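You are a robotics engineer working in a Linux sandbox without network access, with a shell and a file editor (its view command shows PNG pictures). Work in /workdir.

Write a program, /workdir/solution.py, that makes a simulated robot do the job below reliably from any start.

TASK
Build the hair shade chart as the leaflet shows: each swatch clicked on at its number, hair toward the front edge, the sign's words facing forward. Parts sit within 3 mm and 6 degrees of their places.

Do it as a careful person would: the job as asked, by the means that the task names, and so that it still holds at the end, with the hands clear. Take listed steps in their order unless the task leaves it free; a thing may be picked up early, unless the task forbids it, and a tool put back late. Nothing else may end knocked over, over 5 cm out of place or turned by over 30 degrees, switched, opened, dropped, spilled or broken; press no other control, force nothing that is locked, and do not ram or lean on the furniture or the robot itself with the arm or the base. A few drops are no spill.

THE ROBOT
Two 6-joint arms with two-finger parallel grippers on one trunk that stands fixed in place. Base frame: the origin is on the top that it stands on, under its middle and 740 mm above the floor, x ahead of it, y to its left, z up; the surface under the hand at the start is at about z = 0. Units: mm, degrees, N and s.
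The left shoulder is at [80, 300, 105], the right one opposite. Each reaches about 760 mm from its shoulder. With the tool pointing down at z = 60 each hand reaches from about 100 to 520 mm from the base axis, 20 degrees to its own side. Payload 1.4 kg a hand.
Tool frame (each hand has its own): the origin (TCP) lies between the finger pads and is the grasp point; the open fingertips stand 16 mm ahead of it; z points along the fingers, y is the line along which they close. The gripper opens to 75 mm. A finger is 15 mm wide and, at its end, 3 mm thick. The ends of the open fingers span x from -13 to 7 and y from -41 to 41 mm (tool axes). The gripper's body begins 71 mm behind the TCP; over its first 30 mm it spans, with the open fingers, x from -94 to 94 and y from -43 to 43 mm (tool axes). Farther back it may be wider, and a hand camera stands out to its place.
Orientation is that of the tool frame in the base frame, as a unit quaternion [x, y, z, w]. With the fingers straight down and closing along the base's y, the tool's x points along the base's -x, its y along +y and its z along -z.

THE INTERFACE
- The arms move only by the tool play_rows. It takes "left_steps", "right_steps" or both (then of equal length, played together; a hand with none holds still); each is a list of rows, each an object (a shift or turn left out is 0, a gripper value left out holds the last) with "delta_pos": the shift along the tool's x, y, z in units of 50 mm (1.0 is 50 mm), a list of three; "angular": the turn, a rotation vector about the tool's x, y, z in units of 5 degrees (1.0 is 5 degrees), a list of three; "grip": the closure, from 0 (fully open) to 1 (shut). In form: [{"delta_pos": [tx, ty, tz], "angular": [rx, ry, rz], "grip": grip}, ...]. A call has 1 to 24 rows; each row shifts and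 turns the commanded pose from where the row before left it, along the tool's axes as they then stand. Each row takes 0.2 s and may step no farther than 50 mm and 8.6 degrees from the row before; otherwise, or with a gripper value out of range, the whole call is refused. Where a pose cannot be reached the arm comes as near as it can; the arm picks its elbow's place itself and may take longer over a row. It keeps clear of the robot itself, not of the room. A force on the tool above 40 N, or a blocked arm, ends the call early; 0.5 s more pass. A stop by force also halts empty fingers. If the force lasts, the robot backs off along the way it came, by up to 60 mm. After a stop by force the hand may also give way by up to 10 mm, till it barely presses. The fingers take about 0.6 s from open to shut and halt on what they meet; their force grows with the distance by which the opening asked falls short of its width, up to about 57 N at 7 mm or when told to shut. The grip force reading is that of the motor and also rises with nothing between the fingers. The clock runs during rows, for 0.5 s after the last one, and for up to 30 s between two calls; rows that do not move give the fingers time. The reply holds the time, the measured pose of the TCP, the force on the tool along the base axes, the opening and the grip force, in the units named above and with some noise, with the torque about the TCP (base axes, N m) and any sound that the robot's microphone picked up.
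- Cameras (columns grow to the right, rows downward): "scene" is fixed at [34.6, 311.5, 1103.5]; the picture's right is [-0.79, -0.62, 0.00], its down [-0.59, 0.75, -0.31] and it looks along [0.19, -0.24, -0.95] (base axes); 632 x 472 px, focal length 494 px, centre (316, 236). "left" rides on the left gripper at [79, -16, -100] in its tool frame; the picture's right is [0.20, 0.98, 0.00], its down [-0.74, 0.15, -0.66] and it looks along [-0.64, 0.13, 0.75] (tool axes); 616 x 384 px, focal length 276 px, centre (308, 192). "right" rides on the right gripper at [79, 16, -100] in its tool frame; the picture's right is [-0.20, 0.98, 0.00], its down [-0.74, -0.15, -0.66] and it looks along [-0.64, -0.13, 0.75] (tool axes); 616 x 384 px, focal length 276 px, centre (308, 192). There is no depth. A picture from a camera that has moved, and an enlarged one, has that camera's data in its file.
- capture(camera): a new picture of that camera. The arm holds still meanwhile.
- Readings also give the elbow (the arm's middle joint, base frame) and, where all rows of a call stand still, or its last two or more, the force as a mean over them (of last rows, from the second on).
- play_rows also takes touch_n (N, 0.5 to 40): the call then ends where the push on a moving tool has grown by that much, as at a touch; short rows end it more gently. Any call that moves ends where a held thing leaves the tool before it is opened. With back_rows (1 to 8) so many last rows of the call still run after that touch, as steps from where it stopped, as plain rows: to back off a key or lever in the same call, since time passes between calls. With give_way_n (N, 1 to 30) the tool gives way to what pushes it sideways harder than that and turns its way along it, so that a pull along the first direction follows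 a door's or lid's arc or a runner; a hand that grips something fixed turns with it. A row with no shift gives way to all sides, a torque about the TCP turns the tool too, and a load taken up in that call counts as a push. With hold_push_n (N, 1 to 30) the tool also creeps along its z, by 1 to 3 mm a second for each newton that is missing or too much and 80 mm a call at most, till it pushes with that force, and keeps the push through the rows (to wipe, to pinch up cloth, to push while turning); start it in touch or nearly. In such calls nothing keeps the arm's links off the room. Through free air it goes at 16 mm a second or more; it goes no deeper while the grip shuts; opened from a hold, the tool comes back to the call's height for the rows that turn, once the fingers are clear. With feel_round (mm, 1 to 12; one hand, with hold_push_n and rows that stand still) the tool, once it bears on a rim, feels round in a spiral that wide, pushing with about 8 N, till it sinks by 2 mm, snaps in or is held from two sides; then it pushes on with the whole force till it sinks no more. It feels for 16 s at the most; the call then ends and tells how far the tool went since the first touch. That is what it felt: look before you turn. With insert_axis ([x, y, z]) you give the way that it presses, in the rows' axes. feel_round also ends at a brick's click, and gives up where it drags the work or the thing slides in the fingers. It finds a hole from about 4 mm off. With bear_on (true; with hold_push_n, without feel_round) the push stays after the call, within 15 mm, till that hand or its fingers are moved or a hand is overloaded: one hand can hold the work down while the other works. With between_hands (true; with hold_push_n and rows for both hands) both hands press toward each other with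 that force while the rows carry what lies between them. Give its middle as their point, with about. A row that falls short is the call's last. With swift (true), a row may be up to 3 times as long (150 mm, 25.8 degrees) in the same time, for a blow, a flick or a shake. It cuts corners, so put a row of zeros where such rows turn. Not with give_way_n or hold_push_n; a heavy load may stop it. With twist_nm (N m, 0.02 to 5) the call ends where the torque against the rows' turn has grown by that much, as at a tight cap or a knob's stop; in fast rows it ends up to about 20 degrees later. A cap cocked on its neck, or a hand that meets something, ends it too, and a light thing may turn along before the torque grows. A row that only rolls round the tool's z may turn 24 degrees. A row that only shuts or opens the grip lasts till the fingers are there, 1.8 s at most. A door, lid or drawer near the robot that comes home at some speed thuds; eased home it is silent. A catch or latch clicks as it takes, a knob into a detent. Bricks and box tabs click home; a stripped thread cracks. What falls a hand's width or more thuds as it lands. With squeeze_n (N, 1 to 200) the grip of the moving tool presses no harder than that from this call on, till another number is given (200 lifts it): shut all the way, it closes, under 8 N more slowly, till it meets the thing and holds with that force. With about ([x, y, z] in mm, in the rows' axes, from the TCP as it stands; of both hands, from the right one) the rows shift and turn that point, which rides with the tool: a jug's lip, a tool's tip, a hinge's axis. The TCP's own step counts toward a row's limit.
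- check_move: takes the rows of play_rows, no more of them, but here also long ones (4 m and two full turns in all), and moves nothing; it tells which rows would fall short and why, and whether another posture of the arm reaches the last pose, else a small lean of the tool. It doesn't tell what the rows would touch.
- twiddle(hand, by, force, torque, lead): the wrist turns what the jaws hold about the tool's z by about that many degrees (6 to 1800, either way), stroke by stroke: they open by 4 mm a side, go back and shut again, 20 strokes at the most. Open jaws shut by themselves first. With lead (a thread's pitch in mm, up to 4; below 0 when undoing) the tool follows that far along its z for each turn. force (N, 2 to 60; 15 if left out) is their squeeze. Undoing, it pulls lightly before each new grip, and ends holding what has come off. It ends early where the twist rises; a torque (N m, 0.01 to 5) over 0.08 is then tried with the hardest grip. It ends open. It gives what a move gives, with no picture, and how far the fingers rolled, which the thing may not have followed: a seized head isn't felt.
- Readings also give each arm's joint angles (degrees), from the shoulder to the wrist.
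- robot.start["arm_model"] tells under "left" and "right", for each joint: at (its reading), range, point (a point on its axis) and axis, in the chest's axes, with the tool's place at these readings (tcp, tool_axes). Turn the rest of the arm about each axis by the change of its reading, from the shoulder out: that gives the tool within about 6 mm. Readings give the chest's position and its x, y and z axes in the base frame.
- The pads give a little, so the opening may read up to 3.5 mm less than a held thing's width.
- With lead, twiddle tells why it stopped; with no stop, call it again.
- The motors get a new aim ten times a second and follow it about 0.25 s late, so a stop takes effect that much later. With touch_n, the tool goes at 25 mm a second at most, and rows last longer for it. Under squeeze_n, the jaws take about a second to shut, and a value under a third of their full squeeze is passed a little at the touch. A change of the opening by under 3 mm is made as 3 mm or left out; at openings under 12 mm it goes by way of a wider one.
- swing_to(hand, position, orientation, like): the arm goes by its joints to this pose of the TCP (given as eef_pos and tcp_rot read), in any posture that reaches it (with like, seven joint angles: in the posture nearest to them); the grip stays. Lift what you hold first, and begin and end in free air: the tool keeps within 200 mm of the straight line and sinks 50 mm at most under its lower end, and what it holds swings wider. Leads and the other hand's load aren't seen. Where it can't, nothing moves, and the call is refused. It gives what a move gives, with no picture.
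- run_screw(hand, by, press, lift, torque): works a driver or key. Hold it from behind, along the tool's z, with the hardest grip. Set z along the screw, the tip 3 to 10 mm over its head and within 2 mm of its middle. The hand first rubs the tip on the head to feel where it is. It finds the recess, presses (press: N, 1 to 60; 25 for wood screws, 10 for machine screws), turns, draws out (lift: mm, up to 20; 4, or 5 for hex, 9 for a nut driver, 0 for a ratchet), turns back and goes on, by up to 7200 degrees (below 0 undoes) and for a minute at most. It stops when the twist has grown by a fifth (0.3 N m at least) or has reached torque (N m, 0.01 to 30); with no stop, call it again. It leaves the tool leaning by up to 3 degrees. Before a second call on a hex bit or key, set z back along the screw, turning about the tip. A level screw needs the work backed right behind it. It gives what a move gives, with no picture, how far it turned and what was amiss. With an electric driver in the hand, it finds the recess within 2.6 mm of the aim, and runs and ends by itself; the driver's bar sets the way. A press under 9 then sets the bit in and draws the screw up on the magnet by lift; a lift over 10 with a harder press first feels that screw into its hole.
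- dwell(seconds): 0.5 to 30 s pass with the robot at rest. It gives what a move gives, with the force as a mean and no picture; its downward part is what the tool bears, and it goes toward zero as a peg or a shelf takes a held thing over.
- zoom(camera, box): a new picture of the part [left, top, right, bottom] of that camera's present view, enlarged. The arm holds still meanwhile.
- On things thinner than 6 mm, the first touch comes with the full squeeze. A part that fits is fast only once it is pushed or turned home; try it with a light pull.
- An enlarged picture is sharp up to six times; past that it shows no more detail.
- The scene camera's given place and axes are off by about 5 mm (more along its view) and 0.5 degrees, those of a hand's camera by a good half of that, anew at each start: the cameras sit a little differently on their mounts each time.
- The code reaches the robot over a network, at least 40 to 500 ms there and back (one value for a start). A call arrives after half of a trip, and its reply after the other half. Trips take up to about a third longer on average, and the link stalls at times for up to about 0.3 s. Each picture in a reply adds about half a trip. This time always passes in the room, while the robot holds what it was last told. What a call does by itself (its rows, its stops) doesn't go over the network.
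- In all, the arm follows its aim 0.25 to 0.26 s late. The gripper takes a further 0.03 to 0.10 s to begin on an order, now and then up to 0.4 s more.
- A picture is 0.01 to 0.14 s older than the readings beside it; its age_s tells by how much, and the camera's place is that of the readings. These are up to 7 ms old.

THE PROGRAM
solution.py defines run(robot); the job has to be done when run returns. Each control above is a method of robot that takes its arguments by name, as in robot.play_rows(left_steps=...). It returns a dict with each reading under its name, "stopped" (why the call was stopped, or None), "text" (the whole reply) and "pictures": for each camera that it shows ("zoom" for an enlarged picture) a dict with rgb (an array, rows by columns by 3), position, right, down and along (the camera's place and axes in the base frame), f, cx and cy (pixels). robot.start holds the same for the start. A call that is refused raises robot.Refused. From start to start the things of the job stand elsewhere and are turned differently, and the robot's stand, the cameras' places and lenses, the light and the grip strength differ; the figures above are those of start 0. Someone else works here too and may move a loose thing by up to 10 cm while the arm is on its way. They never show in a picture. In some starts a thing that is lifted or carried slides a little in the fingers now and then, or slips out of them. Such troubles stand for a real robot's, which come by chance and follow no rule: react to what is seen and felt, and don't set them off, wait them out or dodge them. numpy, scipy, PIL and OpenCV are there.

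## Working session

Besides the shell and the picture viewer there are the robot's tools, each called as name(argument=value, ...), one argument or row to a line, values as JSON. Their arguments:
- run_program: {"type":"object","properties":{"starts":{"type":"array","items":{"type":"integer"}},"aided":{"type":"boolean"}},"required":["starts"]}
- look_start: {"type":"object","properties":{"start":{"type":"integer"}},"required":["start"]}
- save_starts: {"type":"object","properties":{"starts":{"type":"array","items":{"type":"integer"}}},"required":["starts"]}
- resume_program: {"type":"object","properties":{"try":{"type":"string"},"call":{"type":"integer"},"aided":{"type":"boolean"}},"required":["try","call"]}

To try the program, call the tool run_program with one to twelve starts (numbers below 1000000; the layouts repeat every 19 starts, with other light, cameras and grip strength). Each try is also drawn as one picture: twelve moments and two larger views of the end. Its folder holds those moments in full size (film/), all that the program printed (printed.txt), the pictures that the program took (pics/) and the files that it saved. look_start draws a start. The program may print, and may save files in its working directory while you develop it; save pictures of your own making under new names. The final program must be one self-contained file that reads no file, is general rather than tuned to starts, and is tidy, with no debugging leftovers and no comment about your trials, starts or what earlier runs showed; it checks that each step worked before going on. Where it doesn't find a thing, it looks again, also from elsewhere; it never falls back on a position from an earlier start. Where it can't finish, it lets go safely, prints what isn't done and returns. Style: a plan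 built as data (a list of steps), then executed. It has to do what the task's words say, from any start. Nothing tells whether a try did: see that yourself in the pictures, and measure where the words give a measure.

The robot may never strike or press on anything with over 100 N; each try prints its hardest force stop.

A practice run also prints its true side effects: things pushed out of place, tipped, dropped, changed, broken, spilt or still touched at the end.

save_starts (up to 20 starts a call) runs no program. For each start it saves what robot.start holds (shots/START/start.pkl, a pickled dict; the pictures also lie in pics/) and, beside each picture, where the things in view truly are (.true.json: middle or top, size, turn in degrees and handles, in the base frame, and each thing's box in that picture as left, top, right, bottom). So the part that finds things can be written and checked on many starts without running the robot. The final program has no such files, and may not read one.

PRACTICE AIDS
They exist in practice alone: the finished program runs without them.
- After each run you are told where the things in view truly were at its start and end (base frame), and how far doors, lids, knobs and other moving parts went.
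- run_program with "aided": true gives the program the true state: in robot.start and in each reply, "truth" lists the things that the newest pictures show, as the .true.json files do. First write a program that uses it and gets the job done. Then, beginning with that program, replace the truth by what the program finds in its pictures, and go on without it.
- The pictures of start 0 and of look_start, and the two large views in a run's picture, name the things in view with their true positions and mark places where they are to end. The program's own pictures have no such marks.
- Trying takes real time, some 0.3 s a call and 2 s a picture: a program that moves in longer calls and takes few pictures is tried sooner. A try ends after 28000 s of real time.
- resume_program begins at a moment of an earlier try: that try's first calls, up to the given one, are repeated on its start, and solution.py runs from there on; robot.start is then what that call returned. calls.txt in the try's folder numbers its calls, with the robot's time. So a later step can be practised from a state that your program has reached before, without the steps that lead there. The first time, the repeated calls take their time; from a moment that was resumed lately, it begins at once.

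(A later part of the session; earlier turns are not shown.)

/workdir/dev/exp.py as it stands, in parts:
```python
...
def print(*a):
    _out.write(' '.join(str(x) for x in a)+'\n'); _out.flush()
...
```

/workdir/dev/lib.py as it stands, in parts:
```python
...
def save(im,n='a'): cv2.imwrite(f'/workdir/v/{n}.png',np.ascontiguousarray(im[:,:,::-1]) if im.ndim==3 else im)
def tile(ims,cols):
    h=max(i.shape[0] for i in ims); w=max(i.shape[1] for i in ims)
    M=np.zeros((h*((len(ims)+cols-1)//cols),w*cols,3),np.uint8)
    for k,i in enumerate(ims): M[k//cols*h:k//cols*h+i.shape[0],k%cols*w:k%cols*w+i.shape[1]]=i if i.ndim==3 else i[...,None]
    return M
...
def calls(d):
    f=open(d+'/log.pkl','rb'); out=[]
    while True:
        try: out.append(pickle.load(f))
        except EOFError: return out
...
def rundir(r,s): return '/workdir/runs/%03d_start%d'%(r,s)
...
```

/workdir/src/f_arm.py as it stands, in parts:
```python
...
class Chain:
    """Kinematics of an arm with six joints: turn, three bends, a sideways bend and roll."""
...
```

View /workdir/v/a.jpg

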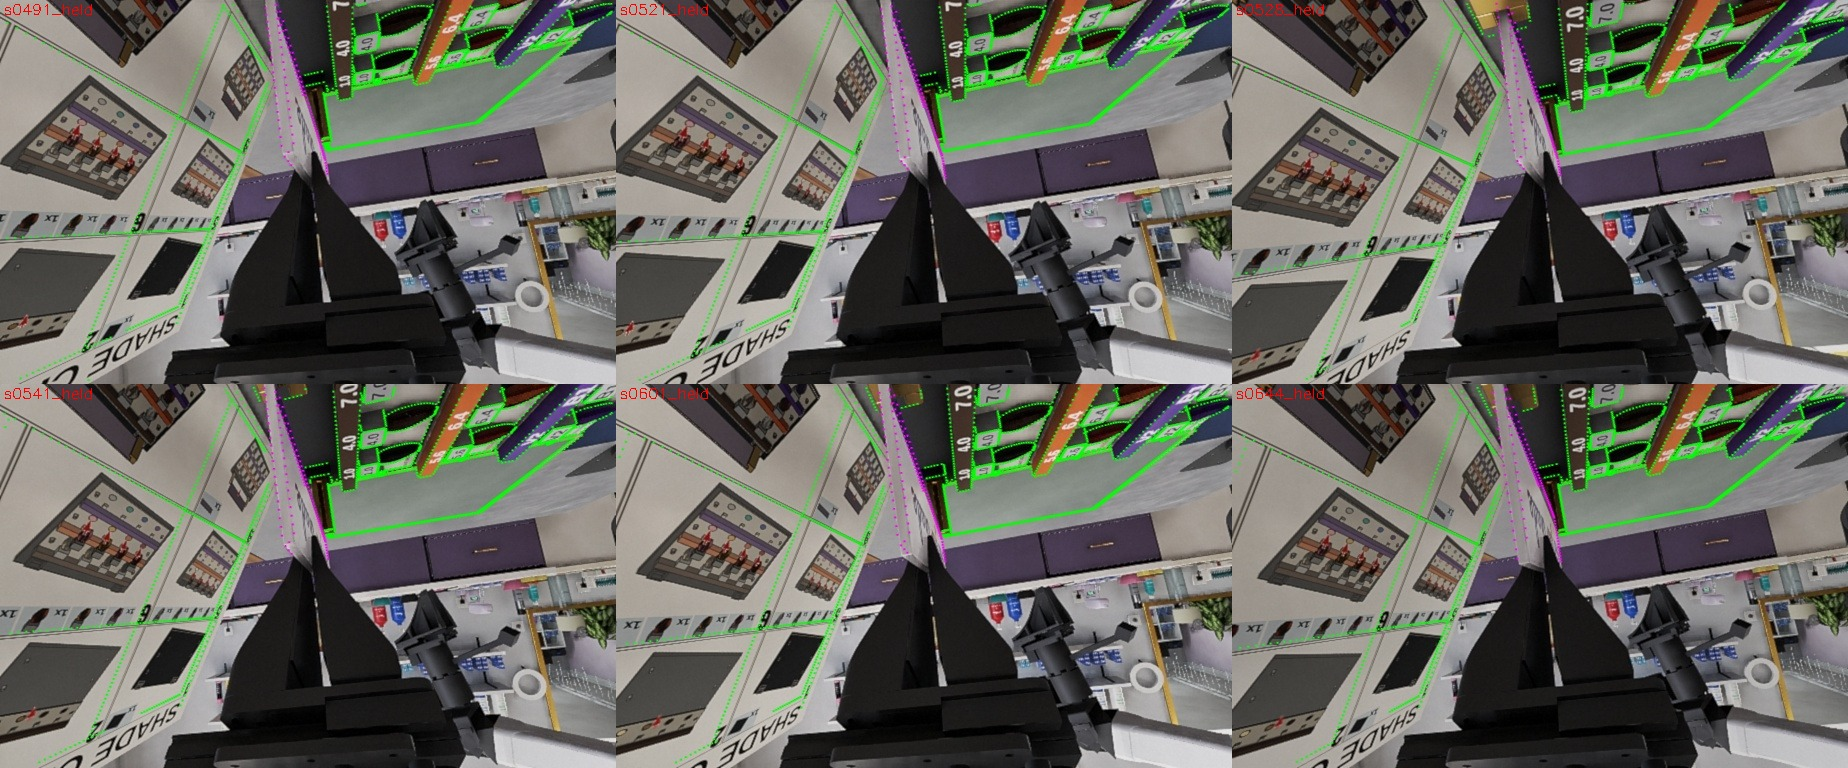

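```bash
cd /workdir && cat > dev/sg.py <<'E'
exec(open('/workdir/dev/lib.py').read())
import re
for d in sorted(glob.glob('/workdir/runs/%s*'%(sys.argv[1] if len(sys.argv)>1 else '0'))):
    if not os.path.exists(d+'/out.txt') or not os.path.exists(d+'/log.pkl'): continue
    L=open(d+'/out.txt').read().split('\n'); on=False; C=None
    for l in L:
        if 'CHECKPOINT' in l: on='CHECKPOINT sign' in l
        if not on: continue
        if C is None:
            try: C={n:e for n,_,_,e in calls(d)}
            except Exception: break
            print(os.path.basename(d))
        if ' move ' in l: hand=l.split()[3]; print('  ',l[:150])
        if ' aim ' in l: aim=l.split('aim')[1]
        if 'DOWN' in l: print('      ',l.split()[0],aim,'->',l.split('DOWN')[1],np.delete(np.array(C[int(l.split()[0])][hand+'_joint angles']),2).round())
        if 'SETBACK' in l or 'RESULT' in l: print('     ',l[:150])
E
python dev/sg.py 02 | cut -c1-170; python - <<'E'
exec(open('/workdir/dev/lib.py').read())
s=pickle.load(open('/workdir/runs/023_start102/start.pkl','rb'))
c=Chain(s['arm_model']['right'],s['chest position']); print(vars(c))
E
```

```text
020_start76
   546 881  move right 1.51 True [469.14 72.77 32. ] 1 0 grip [ 0. 0.71 -0.71] [ 0. -10. 52.]
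       563  [0. 0.] [[-0.04 -0.22 -0.69]] ->  [[ 0.2 3.32 53.67]] [-2.1 -0.1 1.6] [ 29.  44.  47.  60.  44. -50.]
       571  [0. 0.] [[-0.51 -0.76 -0.05]] ->  [[-0.1 2.8 50.61]] [-0.9 -0.8 -0.3] [ 29.  43.  48.  60.  45. -50.]
       577  [0. 0.9] [[-0.11 0.17 -1.86]] ->  [[ 0.23 3.2 47.77]] [-0.4 -1.2 -1.6] [ 29.  44.  48.  60.  44. -50.]
       584  [0. 0.] [[-0.07 0.61 0.32]] ->  [[ 1.43 -0.79 41.64]] [ 0.6 0. -0.3] [ 30.  47.  44.  63.  48. -51.]
       588  [0. 0.] [[ 0.31 0.06 -3.06] [-0.43 0.04 -2.93]] ->  [[ 0.43 3.07 -0.09] [-0.07 3.04 2.5 ]] [3.3 1. 1.3] [ 31.  45.  56.  53.  49. -51.]
      591 954   RESULT sign [ 1.95 0.25 -0.8 0.35 -1.62 0.09]
020_start80
   565 1429  move right 6.32 False [ 434. -280. 5.9] -20 0 grip [ 0. 0.32 -0.95] [ 0. 0. 52.]
   580 1461  move right 0.93 True [474.53 77.89 32. ] -4 0 grip [ 0. 0.71 -0.71] [ 0. -10. 52.]
      582 1463 SETBACK it is not where it seemed to be
      595 1513 SETBACK no hand can take it
      610 1563 SETBACK no hand can take it
      625 1614 SETBACK no hand can take it
      1043 2601 SETBACK no hand can take it
      1057 2641 SETBACK no hand can take it
      1072 2677 SETBACK no hand can take it
      1087 2716 SETBACK no hand can take it
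020_start81
   513 1009  move right 0.9 True [467.2 54.24 32. ] -1 0 grip [ 0. 0.66 -0.75] [ 0. 0. 52.]
       530  [0. 0.] [[-0.18 -0.05 -2.44]] ->  [[-0.43 2.46 51.15]] [-0.1 -0.3 0.7] [ 32.  41.  50.  58.  51. -45.]
       536  [0. 0.] [[ 0.13 0.79 -2.82]] ->  [[ 0.51 3.58 50.96]] [-0.4 -0.9 1.7] [ 32.  41.  49.  58.  51. -45.]
       541  [0. 0.9] [[-0.28 0.68 -0.6 ]] ->  [[-0.9 2.49 45.15]] [-0.4 0.3 -1. ] [ 32.  41.  51.  58.  51. -46.]
       549  [0. 0.] [[-1.13 0.74 0.81]] ->  [[-0.38 -1.27 46.43]] [0.6 0.7 0.7] [ 32.  44.  47.  61.  54. -46.]
       553  [0. 0.] [[ 0.97 0.1 -0.36] [ 0.35 0.11 0.26]] ->  [[ 2.29 2.69 -2.34] [ 1.84 2.68 0.32]] [0.6 0.9 0.6] [ 33.  43.  59.  50.  55. -46.]
      556 1097   RESULT sign [ 2.53 0.2 -0.82 0.29 -1.8 0.11]
020_start84
   562 1134  move right 0.79 True [469.99 41.7 32. ] -3 0 grip [ 0. 0.66 -0.75] [ 0. 0. 52.]
       581  [0. 0.] [[ 1.3 -0.85 0.44]] ->  [[ 0.26 2.64 46.21]] [2.4 0.9 0.6] [ 30.  40.  53.  56.  52. -43.]
       585  [0. 0.] [[ 0.43 -0.24 0.09]] ->  [[ 0.81 -2.05 43.57]] [1.3 0.8 0. ] [ 31.  43.  50.  59.  56. -44.]
       589  [0. 0.] [[ 0.44 -1.08 -2.1 ] [ 0.42 -1.08 -2.3 ]] ->  [[ 0.99 1.99 -0.41] [ 0.65 2. 1.8 ]] [2.6 0.7 0.2] [ 32.  42.  60.  50.  56. -43.]
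      592 1193   RESULT sign [ 1.83 0.28 -0.43 0.46 -1.07 0.04]
020_start86
   571 962  move right 0.73 True [474.68 48.11 32. ] 0 0 grip [ 0. 0.71 -0.71] [ 0. -10. 52.]
       587  [0. 0.] [[-0.44 -0.75 -0.05]] ->  [[-0.35 4.17 52.68]] [ 0. -0.4 2.7] [ 30.  38.  56.  52.  50. -45.]
       592  [0. 0.] [[-0.04 -0.54 -1.82]] ->  [[ 0.97 2.25 41.6 ]] [-0.2 -0.8 -0.6] [ 30.  39.  56.  52.  50. -46.]
       598  [0. 0.] [[0.25 0.62 2.08]] ->  [[ 0.2 -0.53 42.98]] [ 1. -0.5 0.3] [ 31.  41.  52.  56.  53. -46.]
       602  [0. 0.] [[ 0.17 -0.09 -3.41] [ 0.6 -0.09 -3.4 ]] ->  [[ 0.7 1.5 -0.62] [ 0.8 1.49 1.02]] [ 0.2 0.6 -0.7] [ 31.  41.  62.  46.  54. -46.]
      605 1017   RESULT sign [ 0.82 0.12 -0.62 0.19 -0.42 -0. ]
020_start87
   661 1295  move right 1.0 True [452.09 49.78 32. ] 4 0 grip [ 0. 0.71 -0.71] [ 0. -10. 52.]
       679  [0. 0.] [[ 0.09 -0.32 -0.74]] ->  [[ 0.5 1.53 44.85]] [-0.5 0.8 -0.4] [ 29.  41.  53.  56.  43. -54.]
       684  [0. 0.] [[-0.29 -0.29 -1.39]] ->  [[ 0.2 -1.47 43.97]] [ 0.4 -0.2 0.4] [ 30.  44.  48.  61.  46. -55.]
       689  [0. 0.] [[ 0.08 0.37 -0.03] [-0.1 0.36 -0.14]] ->  [[1.65 0.97 0.19] [1.24 0.94 1.05]] [1.2 0.6 0.8] [ 30.  42.  61.  49.  47. -54.]
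      692 1355   RESULT sign [ 1.84 0.38 -0.67 0.56 -1.3 0.23]
022_start88
   613 1061  move right 0.72 True  [460.21 4.27 32. ] -1 0 grip [ 0. 0.56 -0.83] [ 0. 0. 52.]
       632  [0. 0.] [[-0.29 -0.86 -2.93]] ->  [[-0.24 1.7 43.99]] [ 0.3 0.3 -0.9] [ 29.  40.  49.  68.  54. -49.]
       640  [0. 0.] [[ 0.73 0.32 -2.11]] ->  [[-0.87 -1.78 41.42]] [-0.5 0. -0.8] [ 30.  42.  47.  70.  57. -50.]
       644  [0. 0.] [[ 0.43 -1.71 0.06] [-0.42 -1.7 -0.01]] ->  [[ 0.29 0.48 -2. ] [ 0.1 0.48 -1.03]] [ 1.2 -0.9 1.6] [ 31.  41.  59.  59.  58. -49.]
      647 1120   RESULT sign [ 1.45 0.25 -0.5 0.4 -1.44 -0.12]
022_start90
   567 1043  move right 0.51 True  [475.26 11.44 32. ] -1 0 grip [ 0. 0.61 -0.79] [ 0. 0. 52.]
      577 1061 SETBACK stopped in row 6 (right hand): the held thing left the tool; the commanded pose is now the measured one
      597 1098 SETBACK no hand can take it
      615 1142 SETBACK no hand can take it
      633 1185 SETBACK no hand can take it
      651 1223 SETBACK no hand can take it
      669 1262 SETBACK no hand can take it
      687 1298 SETBACK no hand can take it
      705 1335 SETBACK no hand can take it
022_start91
   530 1175  move right 1.35 True  [473.53 47.76 32. ] 2 0 grip [ 0. 0.61 -0.79] [ 0. 0. 52.]
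       549  [0. 0.] [[-1.8 -2.04 -3.42]] ->  [[ 0.57 1.2 52.32]] [-2. -0.8 1. ] [ 31.  42.  46.  66.  53. -52.]
       555  [0. 0.] [[-0.08 -0.3 -1.99]] ->  [[ 1.63 2.52 53.19]] [-0.3 -0.1 3. ] [ 31.  42.  47.  65.  52. -52.]
       561  [0. 0.9] [[ 0.14 -0.14 -0.68]] ->  [[-0.27 2.43 52.9 ]] [-0.8 -0.3 0.4] [ 31.  42.  47.  64.  52. -52.]
       566  [-0. -0.9] [[-0.1 -0.2 -0.65]] ->  [[ 1.74 2.16 52.7 ]] [0.3 0.4 1.4] [ 31.  42.  47.  64.  52. -52.]
       574  [0. 0.45] [[-1.48 -1.02 -0.44]] ->  [[ 0.58 2.23 52.8 ]] [ 0.4 -0.4 2.2] [ 31.  42.  47.  64.  52. -52.]
       582  [-0. -0.45] [[-1.35 -0.14 1.24]] ->  [[-0.39 1.85 52.98]] [0.1 0.1 1.1] [ 31.  41.  48.  64.  52. -51.]
       589  [0. 1.8] [[-0.23 0.02 0.37]] ->  [[-2.43 2.01 53.05]] [-0.3 -1.1 -1.1] [ 31.  41.  49.  63.  52. -51.]
       594  [-0. -1.8] [[ 0.41 -0.79 -0.99]] ->  [[ 2.55 2.17 53.17]] [-0.7 -0.7 0.9] [ 30.  42.  46.  65.  52. -52.]
       599  [0. 1.35] [[ 0.33 -1.17 0.72]] ->  [[-0.72 2.52 53.49]] [-0.8 0.8 0.5] [ 30.  40.  50.  63.  51. -52.]
       604  [-0. -1.35] [[-0.46 0.11 -1.18]] ->  [[ 2.19 2.07 53.39]] [-0.5 0.3 -0.4] [ 30.  42.  47.  64.  52. -52.]
       610  [0. 2.7] [[-0.05 -0.01 -0.34]] ->  [[-1.45 2.33 52.57]] [-1. 0.5 -0.6] [ 31.  41.  49.  62.  52. -51.]
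       615  [-0. -2.7] [[-0.28 -0.27 -0.71]] ->  [[ 2.12 3.05 51.94]] [-1.9 -0.8 0.3] [ 30.  42.  46.  64.  51. -52.]
       619  [0. 3.6] [[0.34 0.09 2.34]] ->  [[-4.26 3.07 52.86]] [-0.4 -0.1 1.8] [ 31.  39.  52.  62.  51. -51.]
       624  [-0. -3.6] [[-0.03 -0.81 -2.23]] ->  [[ 5.31 3.12 53.34]] [-1. 0. 0.4] [ 30.  42.  47.  64.  51. -52.]
      624 1390 SETBACK it does not go in
      647 1442 SETBACK no hand can take it
      664 1484 SETBACK no hand can take it
      681 1527 SETBACK no hand can take it
      698 1570 SETBACK no hand can take it
      715 1612 SETBACK no hand can take it
      732 1656 SETBACK no hand can take it
      749 1699 SETBACK no hand can take it
022_start92
   555 988  move right 1.93 True  [466.38 4.84 32. ] -3 0 grip [ 0. 0.32 -0.95] [ 0. -40. 52.]
       573  [0. 0.] [[-0.03 -0.31 -0.93]] ->  [[ 0.07 2.86 43.3 ]] [ 1.1 -0.6 -0.6] [ 21.  38.  59.  76.  69. 114.]
       578  [0. 0.] [[ 0.35 0.08 -1.11]] ->  [[-0.4 -1.58 45.94]] [-0.2 0.1 -0.1] [ 22.  39.  56.  79.  72. 114.]
       582  [0. 0.] [[-0.18 0.76 3.1 ] [-0.04 0.75 3.75]] ->  [[ 0.13 1.77 0.19] [-0.33 1.79 1.5 ]] [-1. -0.3 0.4] [ 23.  39.  65.  69.  73. 115.]
      585 1039   RESULT sign [ 0.51 0.01 -0.02 0.01 -0.21 -0.07]
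022_start94
   543 1187  move right 0.89 True  [475.06 70.16 32. ] 2 0 grip [ 0. 0.71 -0.71] [ 0. -10. 52.]
       562  [0. 0.] [[-0.64 -0.71 -0.88]] ->  [[ 0.27 3.23 52.26]] [ 0.2 -1.1 2.2] [ 31.  38.  55.  52.  46. -45.]
       566  [0. 0.] [[-0.24 -0.87 -0.3 ]] ->  [[ 0.04 2.23 40.91]] [-0.3 0.5 0. ] [ 31.  39.  57.  50.  46. -46.]
       570  [0. 0.] [[-0.27 0.96 1.2 ]] ->  [[ 1.08 -0.78 43.73]] [ 0.6 0.1 -1.2] [ 32.  41.  53.  54.  49. -46.]
       574  [0. 0.] [[0.61 1.08 2.01] [0.23 1.07 2.85]] ->  [[ 1.59 1.91 -1.52] [ 1.35 1.89 0.29]] [ 0.9 -0.4 0.1] [ 32.  40.  63.  44.  50. -46.]
      577 1258   RESULT sign [ 1.33 1.87 -0.74 0.55 -1.57 0.2 ]
023_start101
   566 1287  move right 1.3 True  [468.99 55.28 32. ] 1 0 grip [ 0. 0.56 -0.83] [ 0. -45. 52.]
       582  [0. 0.] [[-1.03 -1.35 -0.66]] ->  [[ 0.89 3.65 51.53]] [-1.3 0. -0.2] [ 30.  44.  41.  72.  57. -54.]
       585  [0. 0.7] [[-0.18 0.36 0.11]] ->  [[ 1.16 3.51 44.83]] [0.6 0.4 0.4] [ 30.  45.  41.  72.  57. -54.]
       588  [ 0. -0.] [[-0.12 1.47 2.47]] ->  [[-1.2 -0.9 45.09]] [-0.6 -0.1 -1.1] [ 31.  49.  35.  77.  60. -55.]
       591  [0. 0.] [[ 0.2 0.43 -3.11] [-1.04 0.41 -3.07]] ->  [[ 1.34 3.06 -0.55] [ 0.96 3.04 2. ]] [1.2 0.3 0.9] [ 32.  46.  50.  65.  61. -54.]
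      594 1350   RESULT sign [ 1.71 0.89 -0.22 0.21 -1.2 0.33]
023_start102
   481 991  move right 1.23 True  [463.87 77.94 32. ] -1 0 grip [ 0. 0.61 -0.79] [ 0. -45. 52.]
       492  [0. 0.] [[-0.3 -1. -0.27]] ->  [[ 0.06 2.79 52.05]] [3.5 1.5 4.3] [ 32.  47.  38.  68.  56. -51.]
       497  [0. 0.7] [[ 0.38 -0.85 -0.62]] ->  [[ 1.01 3.23 52.25]] [ 0. -0.1 2.7] [ 32.  45.  41.  65.  56. -50.]
       505  [0.9 1. ] [[-1.02 -2.45 -4.2 ]] ->  [[ 2.28 4.53 51.51]] [ 0.7 -1. 1.8] [ 32.  47.  37.  68.  56. -51.]
       511  [-0.9 1. ] [[-0.42 -0.77 -1.43]] ->  [[-0.11 5.16 51.53]] [2.1 1.2 2.5] [ 32.  45.  42.  65.  56. -50.]
       519  [0.45 2. ] [[-0.53 -2.58 -2.94]] ->  [[ 0.47 4.02 52.13]] [ 0.1 -2.1 0.2] [ 32.  46.  39.  66.  56. -51.]
       526  [-0.45 2. ] [[ 1.38 -0.47 1.52]] ->  [[ 0.39 4.15 42.96]] [-1.4 0.2 -1.9] [ 32.  45.  44.  63.  56. -50.]
       539  [ 0. -0.] [[ 2.1 -0.28 7.9 ]] ->  [[ 2.38 -0.77 57.3 ]] [-1. -0.5 1.5] [ 33.  51.  30.  73.  59. -51.]
       554  [ 0. -0.7] [[ 4.44 -1.38 8.92]] ->  [[ 3.89 -1.13 57.1 ]] [ 0. -0.3 0.3] [ 33.  51.  29.  73.  59. -52.]
       569  [ 0.9 -1. ] [[2.06 0.31 8.97]] ->  [[ 3.96 -0.78 58.25]] [-1.2 -1.6 0.3] [ 32.  51.  31.  72.  58. -52.]
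       584  [-0.9 -1. ] [[ 3.28 -0.11 6.97]] ->  [[ 2.32 -3.36 54.68]] [-1.4 0.2 1.4] [ 33.  52.  28.  74.  58. -52.]
       599  [ 0.45 -2. ] [[ 2.79 -0.81 7.07]] ->  [[ 3.15 -5.13 54.01]] [-1. 0. 0.1] [ 32.  50.  31.  72.  58. -52.]
       614  [-0.45 -2. ] [[ 2.83 -1.25 5.06]] ->  [[ 3.41 -5.87 52.62]] [-0.3 0.3 1.1] [ 32.  51.  30.  73.  58. -51.]
       627  [ 1.8 -1. ] [[ 4.64 -1.3 6.06]] ->  [[ 6.15 -4.58 54. ]] [ 0.8 -0.1 1.4] [ 32.  51.  30.  72.  58. -52.]
       642  [-1.8 -1. ] [[ 3.41 -2.13 5.12]] ->  [[ 1.37 -4.68 53.1 ]] [3. 1.6 0.4] [ 32.  48.  36.  69.  58. -51.]
      645 1303 SETBACK the hand is held up
      670 1345 SETBACK no hand can take it
      688 1376 SETBACK no hand can take it
      706 1407 SETBACK no hand can take it
      724 1438 SETBACK no hand can take it
      742 1469 SETBACK no hand can take it
      760 1500 SETBACK no hand can take it
      778 1532 SETBACK no hand can take it
023_start105
   548 1084  move right 0.87 True  [479.68 46.13 32. ] 0 0 grip [ 0. 0.56 -0.83] [ 0. -45. 52.]
      554 1096 SETBACK stopped in row 5 (right hand): the held thing left the tool; the commanded pose is now the measured one
   574 1126  move right 1.65 True  [479.68 46.13 32. ] 0 0 grip [ 0. 0.56 -0.83] [ 0. -45. 52.]
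       587  [0. 0.] [[0.35 0.26 2. ]] ->  [[ 0.93 4.31 52.28]] [1.1 0.5 2.8] [ 29.  43.  43.  69.  58. -52.]
       590  [0. 0.7] [[ 0.38 -0.25 -3.79]] ->  [[-0.13 2.73 42.37]] [0.1 0.5 0.3] [ 29.  44.  43.  69.  58. -52.]
       595  [ 0. -0.] [[-0.14 0.59 0.24]] ->  [[-0.23 -0.84 46.83]] [-1.2 0.1 -1.8] [ 30.  48.  36.  75.  62. -53.]
       598  [0. 0.] [[ 0.34 -0.38 1.65] [ 0.44 -0.38 2.49]] ->  [[ 0.21 1.41 8.84] [-0.28 1.37 12.5 ]] [ 1.7 -1.2 4.6] [ 31.  44.  51.  63.  62. -52.]
       601  [0. 0.] [[ 0.22 -0.24 -1.2 ] [-0.15 -0.24 -2.18]] ->  [[-0.69 0.87 9.06] [-0.99 0.85 12.05]] [ 1. -0.5 2.4] [ 31.  44.  51.  63.  63. -52.]
       604  [1.5 0. ] [[-1.07 -0.49 -0.97] [-1.09 -0.49 -1.69]] ->  [[ 1.4 0.43 9.01] [ 0.96 0.41 11.78]] [-1.9 -1.4 1. ] [ 31.  44.  50.  64.  62. -52.]
       607  [-1.5 0. ] [[ 1.37 -0.53 0.88] [ 1.38 -0.53 1.48]] ->  [[-0.14 1.34 9.26] [ 0.12 1.3 12.99]] [-1. -0.7 0.9] [ 31.  43.  52.  62.  63. -52.]
       610  [0. 1.5] [[ 0.42 -0.71 0.95] [ 1.26 -0.71 0.54]] ->  [[0.36 3.74 0.54] [0.27 3.71 3.41]] [ 0. -0.3 -0.7] [ 31.  45.  51.  62.  62. -52.]
      613 1214   RESULT sign [ 1.77 1.51 -0.19 0.02 -1.47 0.07]
023_start106
   451 1006  move right 0.84 True  [455.59 54.3 32. ] 2 0 grip [ 0. 0.56 -0.83] [ 0. -45. 52.]
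       465  [0. 0.] [[-0.04 0.05 1.93]] ->  [[ 0.87 2.33 44.12]] [-1.1 0.3 -0.8] [ 29.  40.  52.  66.  53. -58.]
       469  [ 0. -0.] [[0.08 1.83 0.98]] ->  [[ 0.62 0.26 45.32]] [ 0.3 -0.2 0.2] [ 30.  42.  48.  69.  56. -57.]
       472  [0. 0.] [[ 0.48 1.11 -1.2 ] [-0.01 1.06 2.38]] ->  [[ 1.88 3.34 -1.12] [ 1.69 3.32 1.26]] [ 0.1 0.8 -0.2] [ 31.  42.  57.  60.  58. -57.]
      475 1056   RESULT sign [ 1.76 0.25 -0.22 0.5 -1.06 0.12]
023_start112
   487 1059  move right 0.57 True  [470.26 60.99 32. ] -3 0 grip [ 0. 0.5 -0.87] [ 0. -45. 52.]
       503  [0. 0.] [[-1.08 -1.2 -5.58]] ->  [[-0.34 2.57 52.33]] [0.3 0.2 0.9] [ 32.  40.  47.  69.  61. -47.]
       506  [0. 0.7] [[ 0.4 0.17 -0.48]] ->  [[-0.29 2.96 42.96]] [-0.1 -0.4 -1.1] [ 32.  41.  49.  68.  62. -46.]
       511  [ 0. -0.] [[-0.28 0.82 0.73]] ->  [[ 0.14 -1.87 41.6 ]] [ 1. 0.8 -0.1] [ 32.  45.  42.  73.  64. -47.]
       514  [0. 0.] [[-0.33 -1.9 -2.39] [ 0.44 -1.95 -3.44]] ->  [[0.58 1.4 0.16] [0.6 1.39 1.92]] [-0.3 -0.8 -0.7] [ 33.  43.  54.  62.  66. -46.]
      517 1124   RESULT sign [ 1.57 0.88 -0.29 0.25 -1.41 0.31]
023_start60
   555 1280  move right 1.29 True  [460.93 96.71 32. ] -1 0 grip [ 0. 0.61 -0.79] [ 0. -45. 52.]
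       567  [0. 0.] [[ 0.19 -0.39 -4.01]] ->  [[ 0.43 3.67 53.14]] [0.4 0.5 2.4] [ 32.  41.  50.  59.  52. -52.]
       571  [0. 0.7] [[ 0.08 -1.11 0.12]] ->  [[ 0.66 4.59 52.84]] [-0.6 0. 2.4] [ 32.  41.  50.  59.  53. -52.]
       576  [0.9 1. ] [[ 0.25 -0.91 -1.93]] ->  [[ 1.2 4.2 48.96]] [0.1 0.7 0.1] [ 33.  44.  44.  64.  54. -52.]
       585  [ 0. -0.] [[-1.1 1.81 -1.51]] ->  [[-0.37 -0.52 45.79]] [-0.3 0.8 -0.4] [ 33.  47.  40.  68.  57. -53.]
       588  [0. 0.] [[-0.56 1.06 2.74] [-0.37 1.06 2.64]] ->  [[1.44 4.05 3.65] [0.66 3.99 8.74]] [-1. -0.7 0.3] [ 34.  44.  53.  56.  57. -52.]
       592  [0. 0.] [[ 0.13 2. -1.62] [-0.24 2. -0.42]] ->  [[1.7 6.61 3.45] [0.28 6.52 9.6 ]] [0.9 0.1 1.7] [ 34.  45.  53.  56.  57. -52.]
       595  [1.5 0. ] [[-0.69 1.91 -1.85] [-0.94 1.91 -0.6 ]] ->  [[1.81 5.68 4.12] [0.95 5.61 9.71]] [-0.2 -0.5 2.2] [ 34.  45.  52.  56.  58. -53.]
       599  [-1.5 0. ] [[ 0.8 1.51 -1.08] [ 0.43 1.51 -0.38]] ->  [[ 0.31 4.77 3.2 ] [-0.14 4.71 8.26]] [ 1.3 -0.7 2.8] [ 34.  44.  54.  56.  58. -52.]
       602  [0. 1.5] [[ 0.02 -0.07 1.28] [-0.48 -0.06 0.94]] ->  [[1.59 5.37 4. ] [0.85 5.31 8.85]] [-0.7 0.4 0.5] [ 34.  45.  53.  56.  58. -52.]
       606  [ 0. -1.5] [[ 0.83 1.18 -0.71] [ 0.12 1.18 0.64]] ->  [[2.01 2.08 3.53] [1. 2.05 7.24]] [-0.1 -0.7 0.7] [ 34.  45.  53.  56.  58. -53.]
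       612  [3. 0.] [[-0.85 1.13 1.72] [-0.94 1.13 2.38]] ->  [[1.98 3.36 4.46] [1.87 3.32 8.71]] [2.3 1. 2.9] [ 34.  45.  52.  57.  58. -53.]
       619  [-3. 0.] [[ 1.69 1.69 -0.2 ] [ 1.1 1.7 0.79]] ->  [[-0.31 5.24 3.89] [-1.1 5.19 8.4 ]] [-1.4 -0.2 -0.2] [ 34.  44.  54.  55.  58. -52.]
      619 1444 SETBACK it does not go in
   640 1487  move right 1.89 True  [460.94 96.62 32. ] -1 0 grip [ 0. 0.61 -0.79] [ 0. -45. 52.]
       653  [0. 0.] [[-0.19 -0.79 -3.81]] ->  [[ 1.98 4.03 51.95]] [-0.1 0. 1. ] [ 32.  41.  49.  60.  54. -52.]
       657  [0. 0.7] [[-0.08 0.22 -0.82]] ->  [[ 0.6 4.55 52.85]] [ 0.3 -0.5 1.1] [ 32.  41.  50.  59.  53. -52.]
       661  [0.9 1. ] [[ 0.41 -0.07 -2.69]] ->  [[ 1.72 4.95 52.39]] [1.1 0.8 1.3] [ 32.  41.  50.  59.  53. -52.]
       665  [-0.9 1. ] [[-0.12 0.48 0.37]] ->  [[ 2.03 5.06 52.05]] [ 1.2 -0.1 3.7] [ 32.  40.  51.  58.  53. -52.]
       671  [0.45 2. ] [[ 0.35 -1.06 0.84]] ->  [[ 2.11 6.79 52.27]] [ 0.7 -0.7 1.3] [ 32.  41.  49.  59.  53. -51.]
       674  [-0.45 2. ] [[-0.45 0.15 -0.55]] ->  [[ 0.23 4.82 44. ]] [-0.3 1. -0.6] [ 33.  41.  51.  58.  54. -52.]
       681  [ 0. -0.] [[-0.48 1.26 1.25]] ->  [[-1.06 -0.55 44.62]] [0.2 0.7 0. ] [ 33.  44.  46.  63.  56. -52.]
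       684  [0. 0.] [[-0.2 1.27 0.23] [-0.65 1.26 2.85]] ->  [[ 1.16 4.2 -2.31] [ 0.34 4.18 0.87]] [0.6 1.9 0.2] [ 34.  44.  55.  54.  58. -52.]
      687 1597   RESULT sign [ 1.54 0.26 -0.38 0.1 -1.49 -0.01]
{'limits': array([[-148.,  173.],
       [ -88.,  118.],
       [   2.,  175.],
       [ -88.,   88.],
       [   2.,  178.],
       [-118.,  118.]]), 'side': np.float64(1.0), 'foot': array([  60., -300.,    0.]), 'shoulder': np.complex128(104.9+20.000937734101036j), 'upper': np.float64(264.0366828113433), 'fore': np.float64(252.24087670222522), 'kink': np.float64(-13.747841736697346), 'wrist': np.float64(74.01954567750153), 'tip': array([ 44.09,   0.  , 166.21])}
```

```bash
cd /workdir && cat dev/pl.py dev/t2.py; python dev/t2.py 2>&1 | tail -22
```

```text
exec(open('/workdir/dev/lib.py').read())
SRC={0:('runs/020_start76',34),1:('runs/017_start39',33),2:('runs/017_start40',33),3:('v/w330033',1),4:('v/w23',0),5:('runs/020_start81',33),6:('runs/017_start44',34),7:('v/w26',0),8:('runs/020_start84',33),9:('runs/017_start47',32),10:('runs/020_start86',32),11:('runs/020_start87',32),12:('v/w69',0),13:('runs/017_start32',34),14:('v/w33',0),16:('v/w16',0),17:('v/w36',0),18:('v/w37',0)}
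def layout(k):
    d,n=SRC[k]; b=restore('/workdir/'+d,n); w=b.world
    if len(w.fixtures)<2 and w.parts[-1].T is not None: w.fixtures.append((HOLDER, shift(z=-w.parts[-1].T[2, 3]) @ w.parts[-1].T))
    w.fixtures[0]=(ROBOT,np.eye(4)); return b
if __name__=='__main__':
  S=list(SRC)[int(sys.argv[1][1])::2] if sys.argv[1][0]=='h' else [int(s) for s in sys.argv[1].split(',')]
  for s in S:
    b=layout(s); w=b.world; out=[]; t0=time.time(); n=0; worst=0
    for t in w.parts:
        if t.T is None: out.append(t.name+':unseen'); t.T=w.seat(t); t.seated=True; continue
        cs=[];hs=''
        for k in range(8):
            t1=time.time(); m=clearing_move(w,b.arms,t) or onward_move(w,b.arms,t); worst=max(worst,time.time()-t1)
            if m is None: cs.append(np.inf); break
            cs.append(m.cost); m.thing.T=m.target; n+=1; hs+=m.arm.hand[0]+('H' if app(m.grip,PINCH)[0]<-20 else '')+('Z' if m.width==17 else '')+('(%s %s %d)'%(m.thing.name,np.round(m.target[:2,3]),tilt_of(m.target)) if m.thing is not t else '')
            if m.final: break
        if cs[0]>3.6 or len(cs)>2 or 'H' in hs or 'Z' in hs or '(' in hs: out.append('%s:%s %s'%(t.name,hs,np.round(cs,1)))
        t.T=w.seat(t); t.seated=True
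    print(s,'moves',n,'%.0fs worst %.0f'%(time.time()-t0,worst),'; '.join(out),flush=True)
import sys; sys.argv=['x']; __name__='x'
exec(open('/workdir/dev/pl.py').read())
for s in SRC:
    b=layout(s); w=b.world; t=w.parts[-1]
    for p in w.parts[:-1]: p.T=w.seat(p); p.seated=True
    m=onward_move(w,b.arms,t); print(s,w.seat(t)[:2,3],m.arm.hand,round(m.cost,2),m.final,m.grip[:3,2],app(m.grip,PINCH))
0 [468.84  73.12] right 1.5 True [ 0.    0.38 -0.92] [  0. -45.  52.]
1 [469.39 124.88] right 1.93 True [ 0.    0.71 -0.71] [  0. -45.  52.]
2 [465.31  67.25] right 0.64 True [ 0.    0.5  -0.87] [  0. -45.  52.]
3 [471.34  75.93] right 1.33 True [ 0.    0.61 -0.79] [  0. -45.  52.]
4 [474.54  76.81] right 1.52 True [ 0.    0.61 -0.79] [  0. -45.  52.]
5 [468.02  54.16] right 1.07 True [ 0.    0.56 -0.83] [  0. -45.  52.]
6 [472.99  60.25] right 1.18 True [ 0.    0.61 -0.79] [  0. -45.  52.]
7 [481.38  81.17] right 1.53 True [ 0.    0.66 -0.75] [  0. -45.  52.]
8 [470.26  41.56] right 1.05 True [ 0.    0.56 -0.83] [  0. -45.  52.]
9 [422.7  101.64] right 0.35 True [ 0.    0.5  -0.87] [  0. -45.  52.]
10 [474.92  48.52] right 0.92 True [ 0.    0.61 -0.79] [  0. -45.  52.]
11 [444.93  43.59] right 0.77 True [ 0.    0.56 -0.83] [  0. -45.  52.]
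12 [474.23  14.37] right 1.29 True [ 0.    0.32 -0.95] [  0. -45.  52.]
13 [453.34  15.53] right 0.46 True [ 0.    0.26 -0.97] [  0. -45.  52.]
14 [474.97  13.39] right 0.31 True [ 0.    0.5  -0.87] [  0. -45.  52.]
16 [454.7   15.91] right 0.45 True [ 0.    0.44 -0.9 ] [  0. -45.  52.]
17 [472.28  54.65] right 0.59 True [ 0.    0.5  -0.87] [  0. -45.  52.]
18 [477.63  69.86] right 1.02 True [ 0.    0.56 -0.83] [  0. -45.  52.]
```

```bash
cd /workdir && awk '/CHECKPOINT sign/{f=1} f' runs/023_start60/out.txt | grep -E "in hand|slid|SLID|lying|width" | cut -c1-120 | head -60; ls runs/023_start60/s05[6-9]* runs/023_start60/s06*; ls runs/023_start60 | grep -v "^[sc]0"; ls runs/023_start105/s05[89]* runs/023_start105/s06*
```

```text
558 1286   lying sign [ 0.47 -0.16 -0.21 0.37 -0.96 0.3 ] [0.44 0.74 0. ]
560 1292   width 2.6
563 1298   in hand sign [ 0.09 -0.52 -0.23 -0.41 1.88 -0.38] [0.29 0.66 0. ]
565 1302   in hand sign [ 0.12 -0.52 -0.32 -0.4 1.92 -0.36] [0.3 0.65 0. ]
569 1311   in hand sign [-0.04 -0.58 -1.25 -0.14 1.07 -0.33] [0.3 0.6 0. ]
569 1311   slid? sign [ 0.07 -0.5 -1.4 -0.5 3.86 -0.07] [0.31 0.72 0. ]
573 1320   in hand sign [ 0.7 -0.59 -0.31 0.1 -0.29 -0.56] [0.32 0.61 0. ]
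573 1320   slid? sign [ 0.05 -0.68 0.67 -0.43 3.52 -0.26] [0.31 0.73 0. ]
578 1333   in hand sign [ 0.85 -0.56 -0.38 0.03 0.18 -0.51] [0.33 0.58 0. ]
578 1333   slid? sign [ 0.06 -0.68 0.42 -0.39 3.47 -0.27] [0.35 0.63 0. ]
587 1354   in hand sign [ 0.48 -0.54 -0.55 -0.05 0.43 -0.46] [0.33 0.5 0. ]
587 1354   slid? sign [ 0.04 -0.44 -0.84 -0.27 4.59 -0.26] [0.34 0.57 0. ]
591 1364   in hand sign [ 0.21 -0.59 -0.62 -0.19 0.17 -0.35] [0.34 0.5 0. ]
591 1364   slid? sign [ 0.74 -0.11 -4.04 -0.08 0.72 -0.26] [0.34 0.51 0. ]
594 1373   in hand sign [ 0.23 -0.59 -0.66 -0.22 0.13 -0.3 ] [0.34 0.5 0. ]
594 1373   slid? sign [ 0.61 -0.14 -4.01 -0.15 0.47 -0.2 ] [0.32 0.51 0. ]
597 1382   in hand sign [ 0.5 -0.55 -0.64 -0.14 0.22 -0.41] [0.33 0.5 0. ]
597 1382   slid? sign [-10.32 0.34 0.73 -0.06 1.88 0.24] [0.3 0.5 0. ]
601 1393   in hand sign [ 0.4 -0.57 -0.65 -0.12 0.13 -0.33] [0.34 0.5 0. ]
601 1393   slid? sign [ 0.75 -0.1 -4. 0.01 0.43 -0.3 ] [0.34 0.52 0. ]
604 1402   in hand sign [ 0.36 -0.56 -0.61 -0.13 0.2 -0.39] [0.34 0.5 0. ]
604 1402   slid? sign [ 0.88 -0.1 -4.01 -0.08 0.58 -0.26] [0.33 0.51 0. ]
608 1413   in hand sign [ 0.31 -0.58 -0.64 -0.19 -0.07 -0.26] [0.34 0.49 0. ]
608 1413   slid? sign [ 0.18 -0.45 -0.71 -0.27 3.98 -0.27] [0.34 0.52 0. ]
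614 1430   in hand sign [ 0.47 -0.58 -0.58 -0.21 0.04 -0.34] [0.34 0.5 0. ]
614 1430   slid? sign [ 0.89 -0.11 -4.2 -0.17 0.32 -0.21] [0.34 0.51 0. ]
643 1494   lying sign [ 1.04 2.37 0.2 0.82 -0.33 -0.31] [0.42 0.8 0. ]
645 1500   width 2.6
648 1505   in hand sign [ 0.27 -0.97 -0.98 -0.48 0.81 -0.25] [0.33 0.71 0. ]
650 1509   in hand sign [ 0.36 -1. -1.12 -0.52 0.75 -0.21] [0.34 0.72 0. ]
655 1522   in hand sign [ 0.07 -0.95 -0.98 -0.47 1.25 -0.26] [0.33 0.68 0. ]
659 1532   in hand sign [ 0.19 -0.97 -0.95 -0.52 1.19 -0.28] [0.33 0.7 0. ]
663 1541   in hand sign [ 0.27 -0.98 -1.05 -0.52 1.19 -0.27] [0.33 0.73 0. ]
667 1550   in hand sign [ 0.16 -0.99 -1.16 -0.47 1.15 -0.27] [0.33 0.68 0. ]
673 1566   in hand sign [ 0.23 -0.99 -1.17 -0.53 1.3 -0.25] [0.33 0.72 0. ]
676 1573   in hand sign [ 0.17 -0.97 -1.2 -0.48 1.31 -0.32] [0.3 0.63 0. ]
683 1589   in hand sign [ 0.91 -0.91 -0.6 -0.22 0.8 -0.48] [0.35 0.5 0. ]
683 1589   slid? sign [-11.12 0.2 0.21 0.2 0.34 0.08] [0.33 0.52 0. ]
687 1597   lying sign [ 0.73 0.19 -0.4 0.08 -1.49 -0.01] [0.34 0.8 0. ]
runs/023_start60/s0563_held.jpg
runs/023_start60/s0565_held.jpg
runs/023_start60/s0569_held.jpg
runs/023_start60/s0573_held.jpg
runs/023_start60/s0578_held.jpg
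runs/023_start60/s0587_held.jpg
runs/023_start60/s0591_held.jpg
runs/023_start60/s0594_held.jpg
runs/023_start60/s0597_held.jpg
runs/023_start60/s0601_held.jpg
runs/023_start60/s0604_held.jpg
runs/023_start60/s0608_held.jpg
runs/023_start60/s0614_held.jpg
runs/023_start60/s0638_survey.jpg
runs/023_start60/s0643_lying.jpg
runs/023_start60/s0648_held.jpg
runs/023_start60/s0650_held.jpg
runs/023_start60/s0655_held.jpg
runs/023_start60/s0659_held.jpg
runs/023_start60/s0663_held.jpg
runs/023_start60/s0667_held.jpg
runs/023_start60/s0673_held.jpg
runs/023_start60/s0676_held.jpg
runs/023_start60/s0683_held.jpg
runs/023_start60/s0687_lying.jpg
calls.txt
film
film.png
log.pkl
my
out.txt
pics
printed.txt
scene.pkl
sights.pkl
solution.py
start.pkl
runs/023_start105/s0582_held.jpg
runs/023_start105/s0584_held.jpg
runs/023_start105/s0589_held.jpg
runs/023_start105/s0592_held.jpg
runs/023_start105/s0597_held.jpg
runs/023_start105/s0600_held.jpg
runs/023_start105/s0603_held.jpg
runs/023_start105/s0606_held.jpg
runs/023_start105/s0609_held.jpg
runs/023_start105/s0613_lying.jpg
runs/023_start105/s0629_survey.jpg
```

```bash
cd /workdir && cat > /tmp/a.py <<'E'
exec(open('/workdir/dev/lib.py').read())
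ims=[]
for s,n in ((60,565),(60,587),(60,594),(105,584),(105,597),(105,603)):
    d=rundir(23,s)
    a=cv2.imread(glob.glob(d+'/my/%04d_*.png'%n)[0])[:200,200:360,::-1]; b=cv2.imread(d+'/s%04d_held.jpg'%n)[:200,200:360,::-1]
    ims.append(cv2.resize(np.vstack([a,b]),None,fx=2,fy=2,interpolation=cv2.INTER_CUBIC))
save(tile(ims,6))
E
python /tmp/a.py
```

```text
(no output)
```

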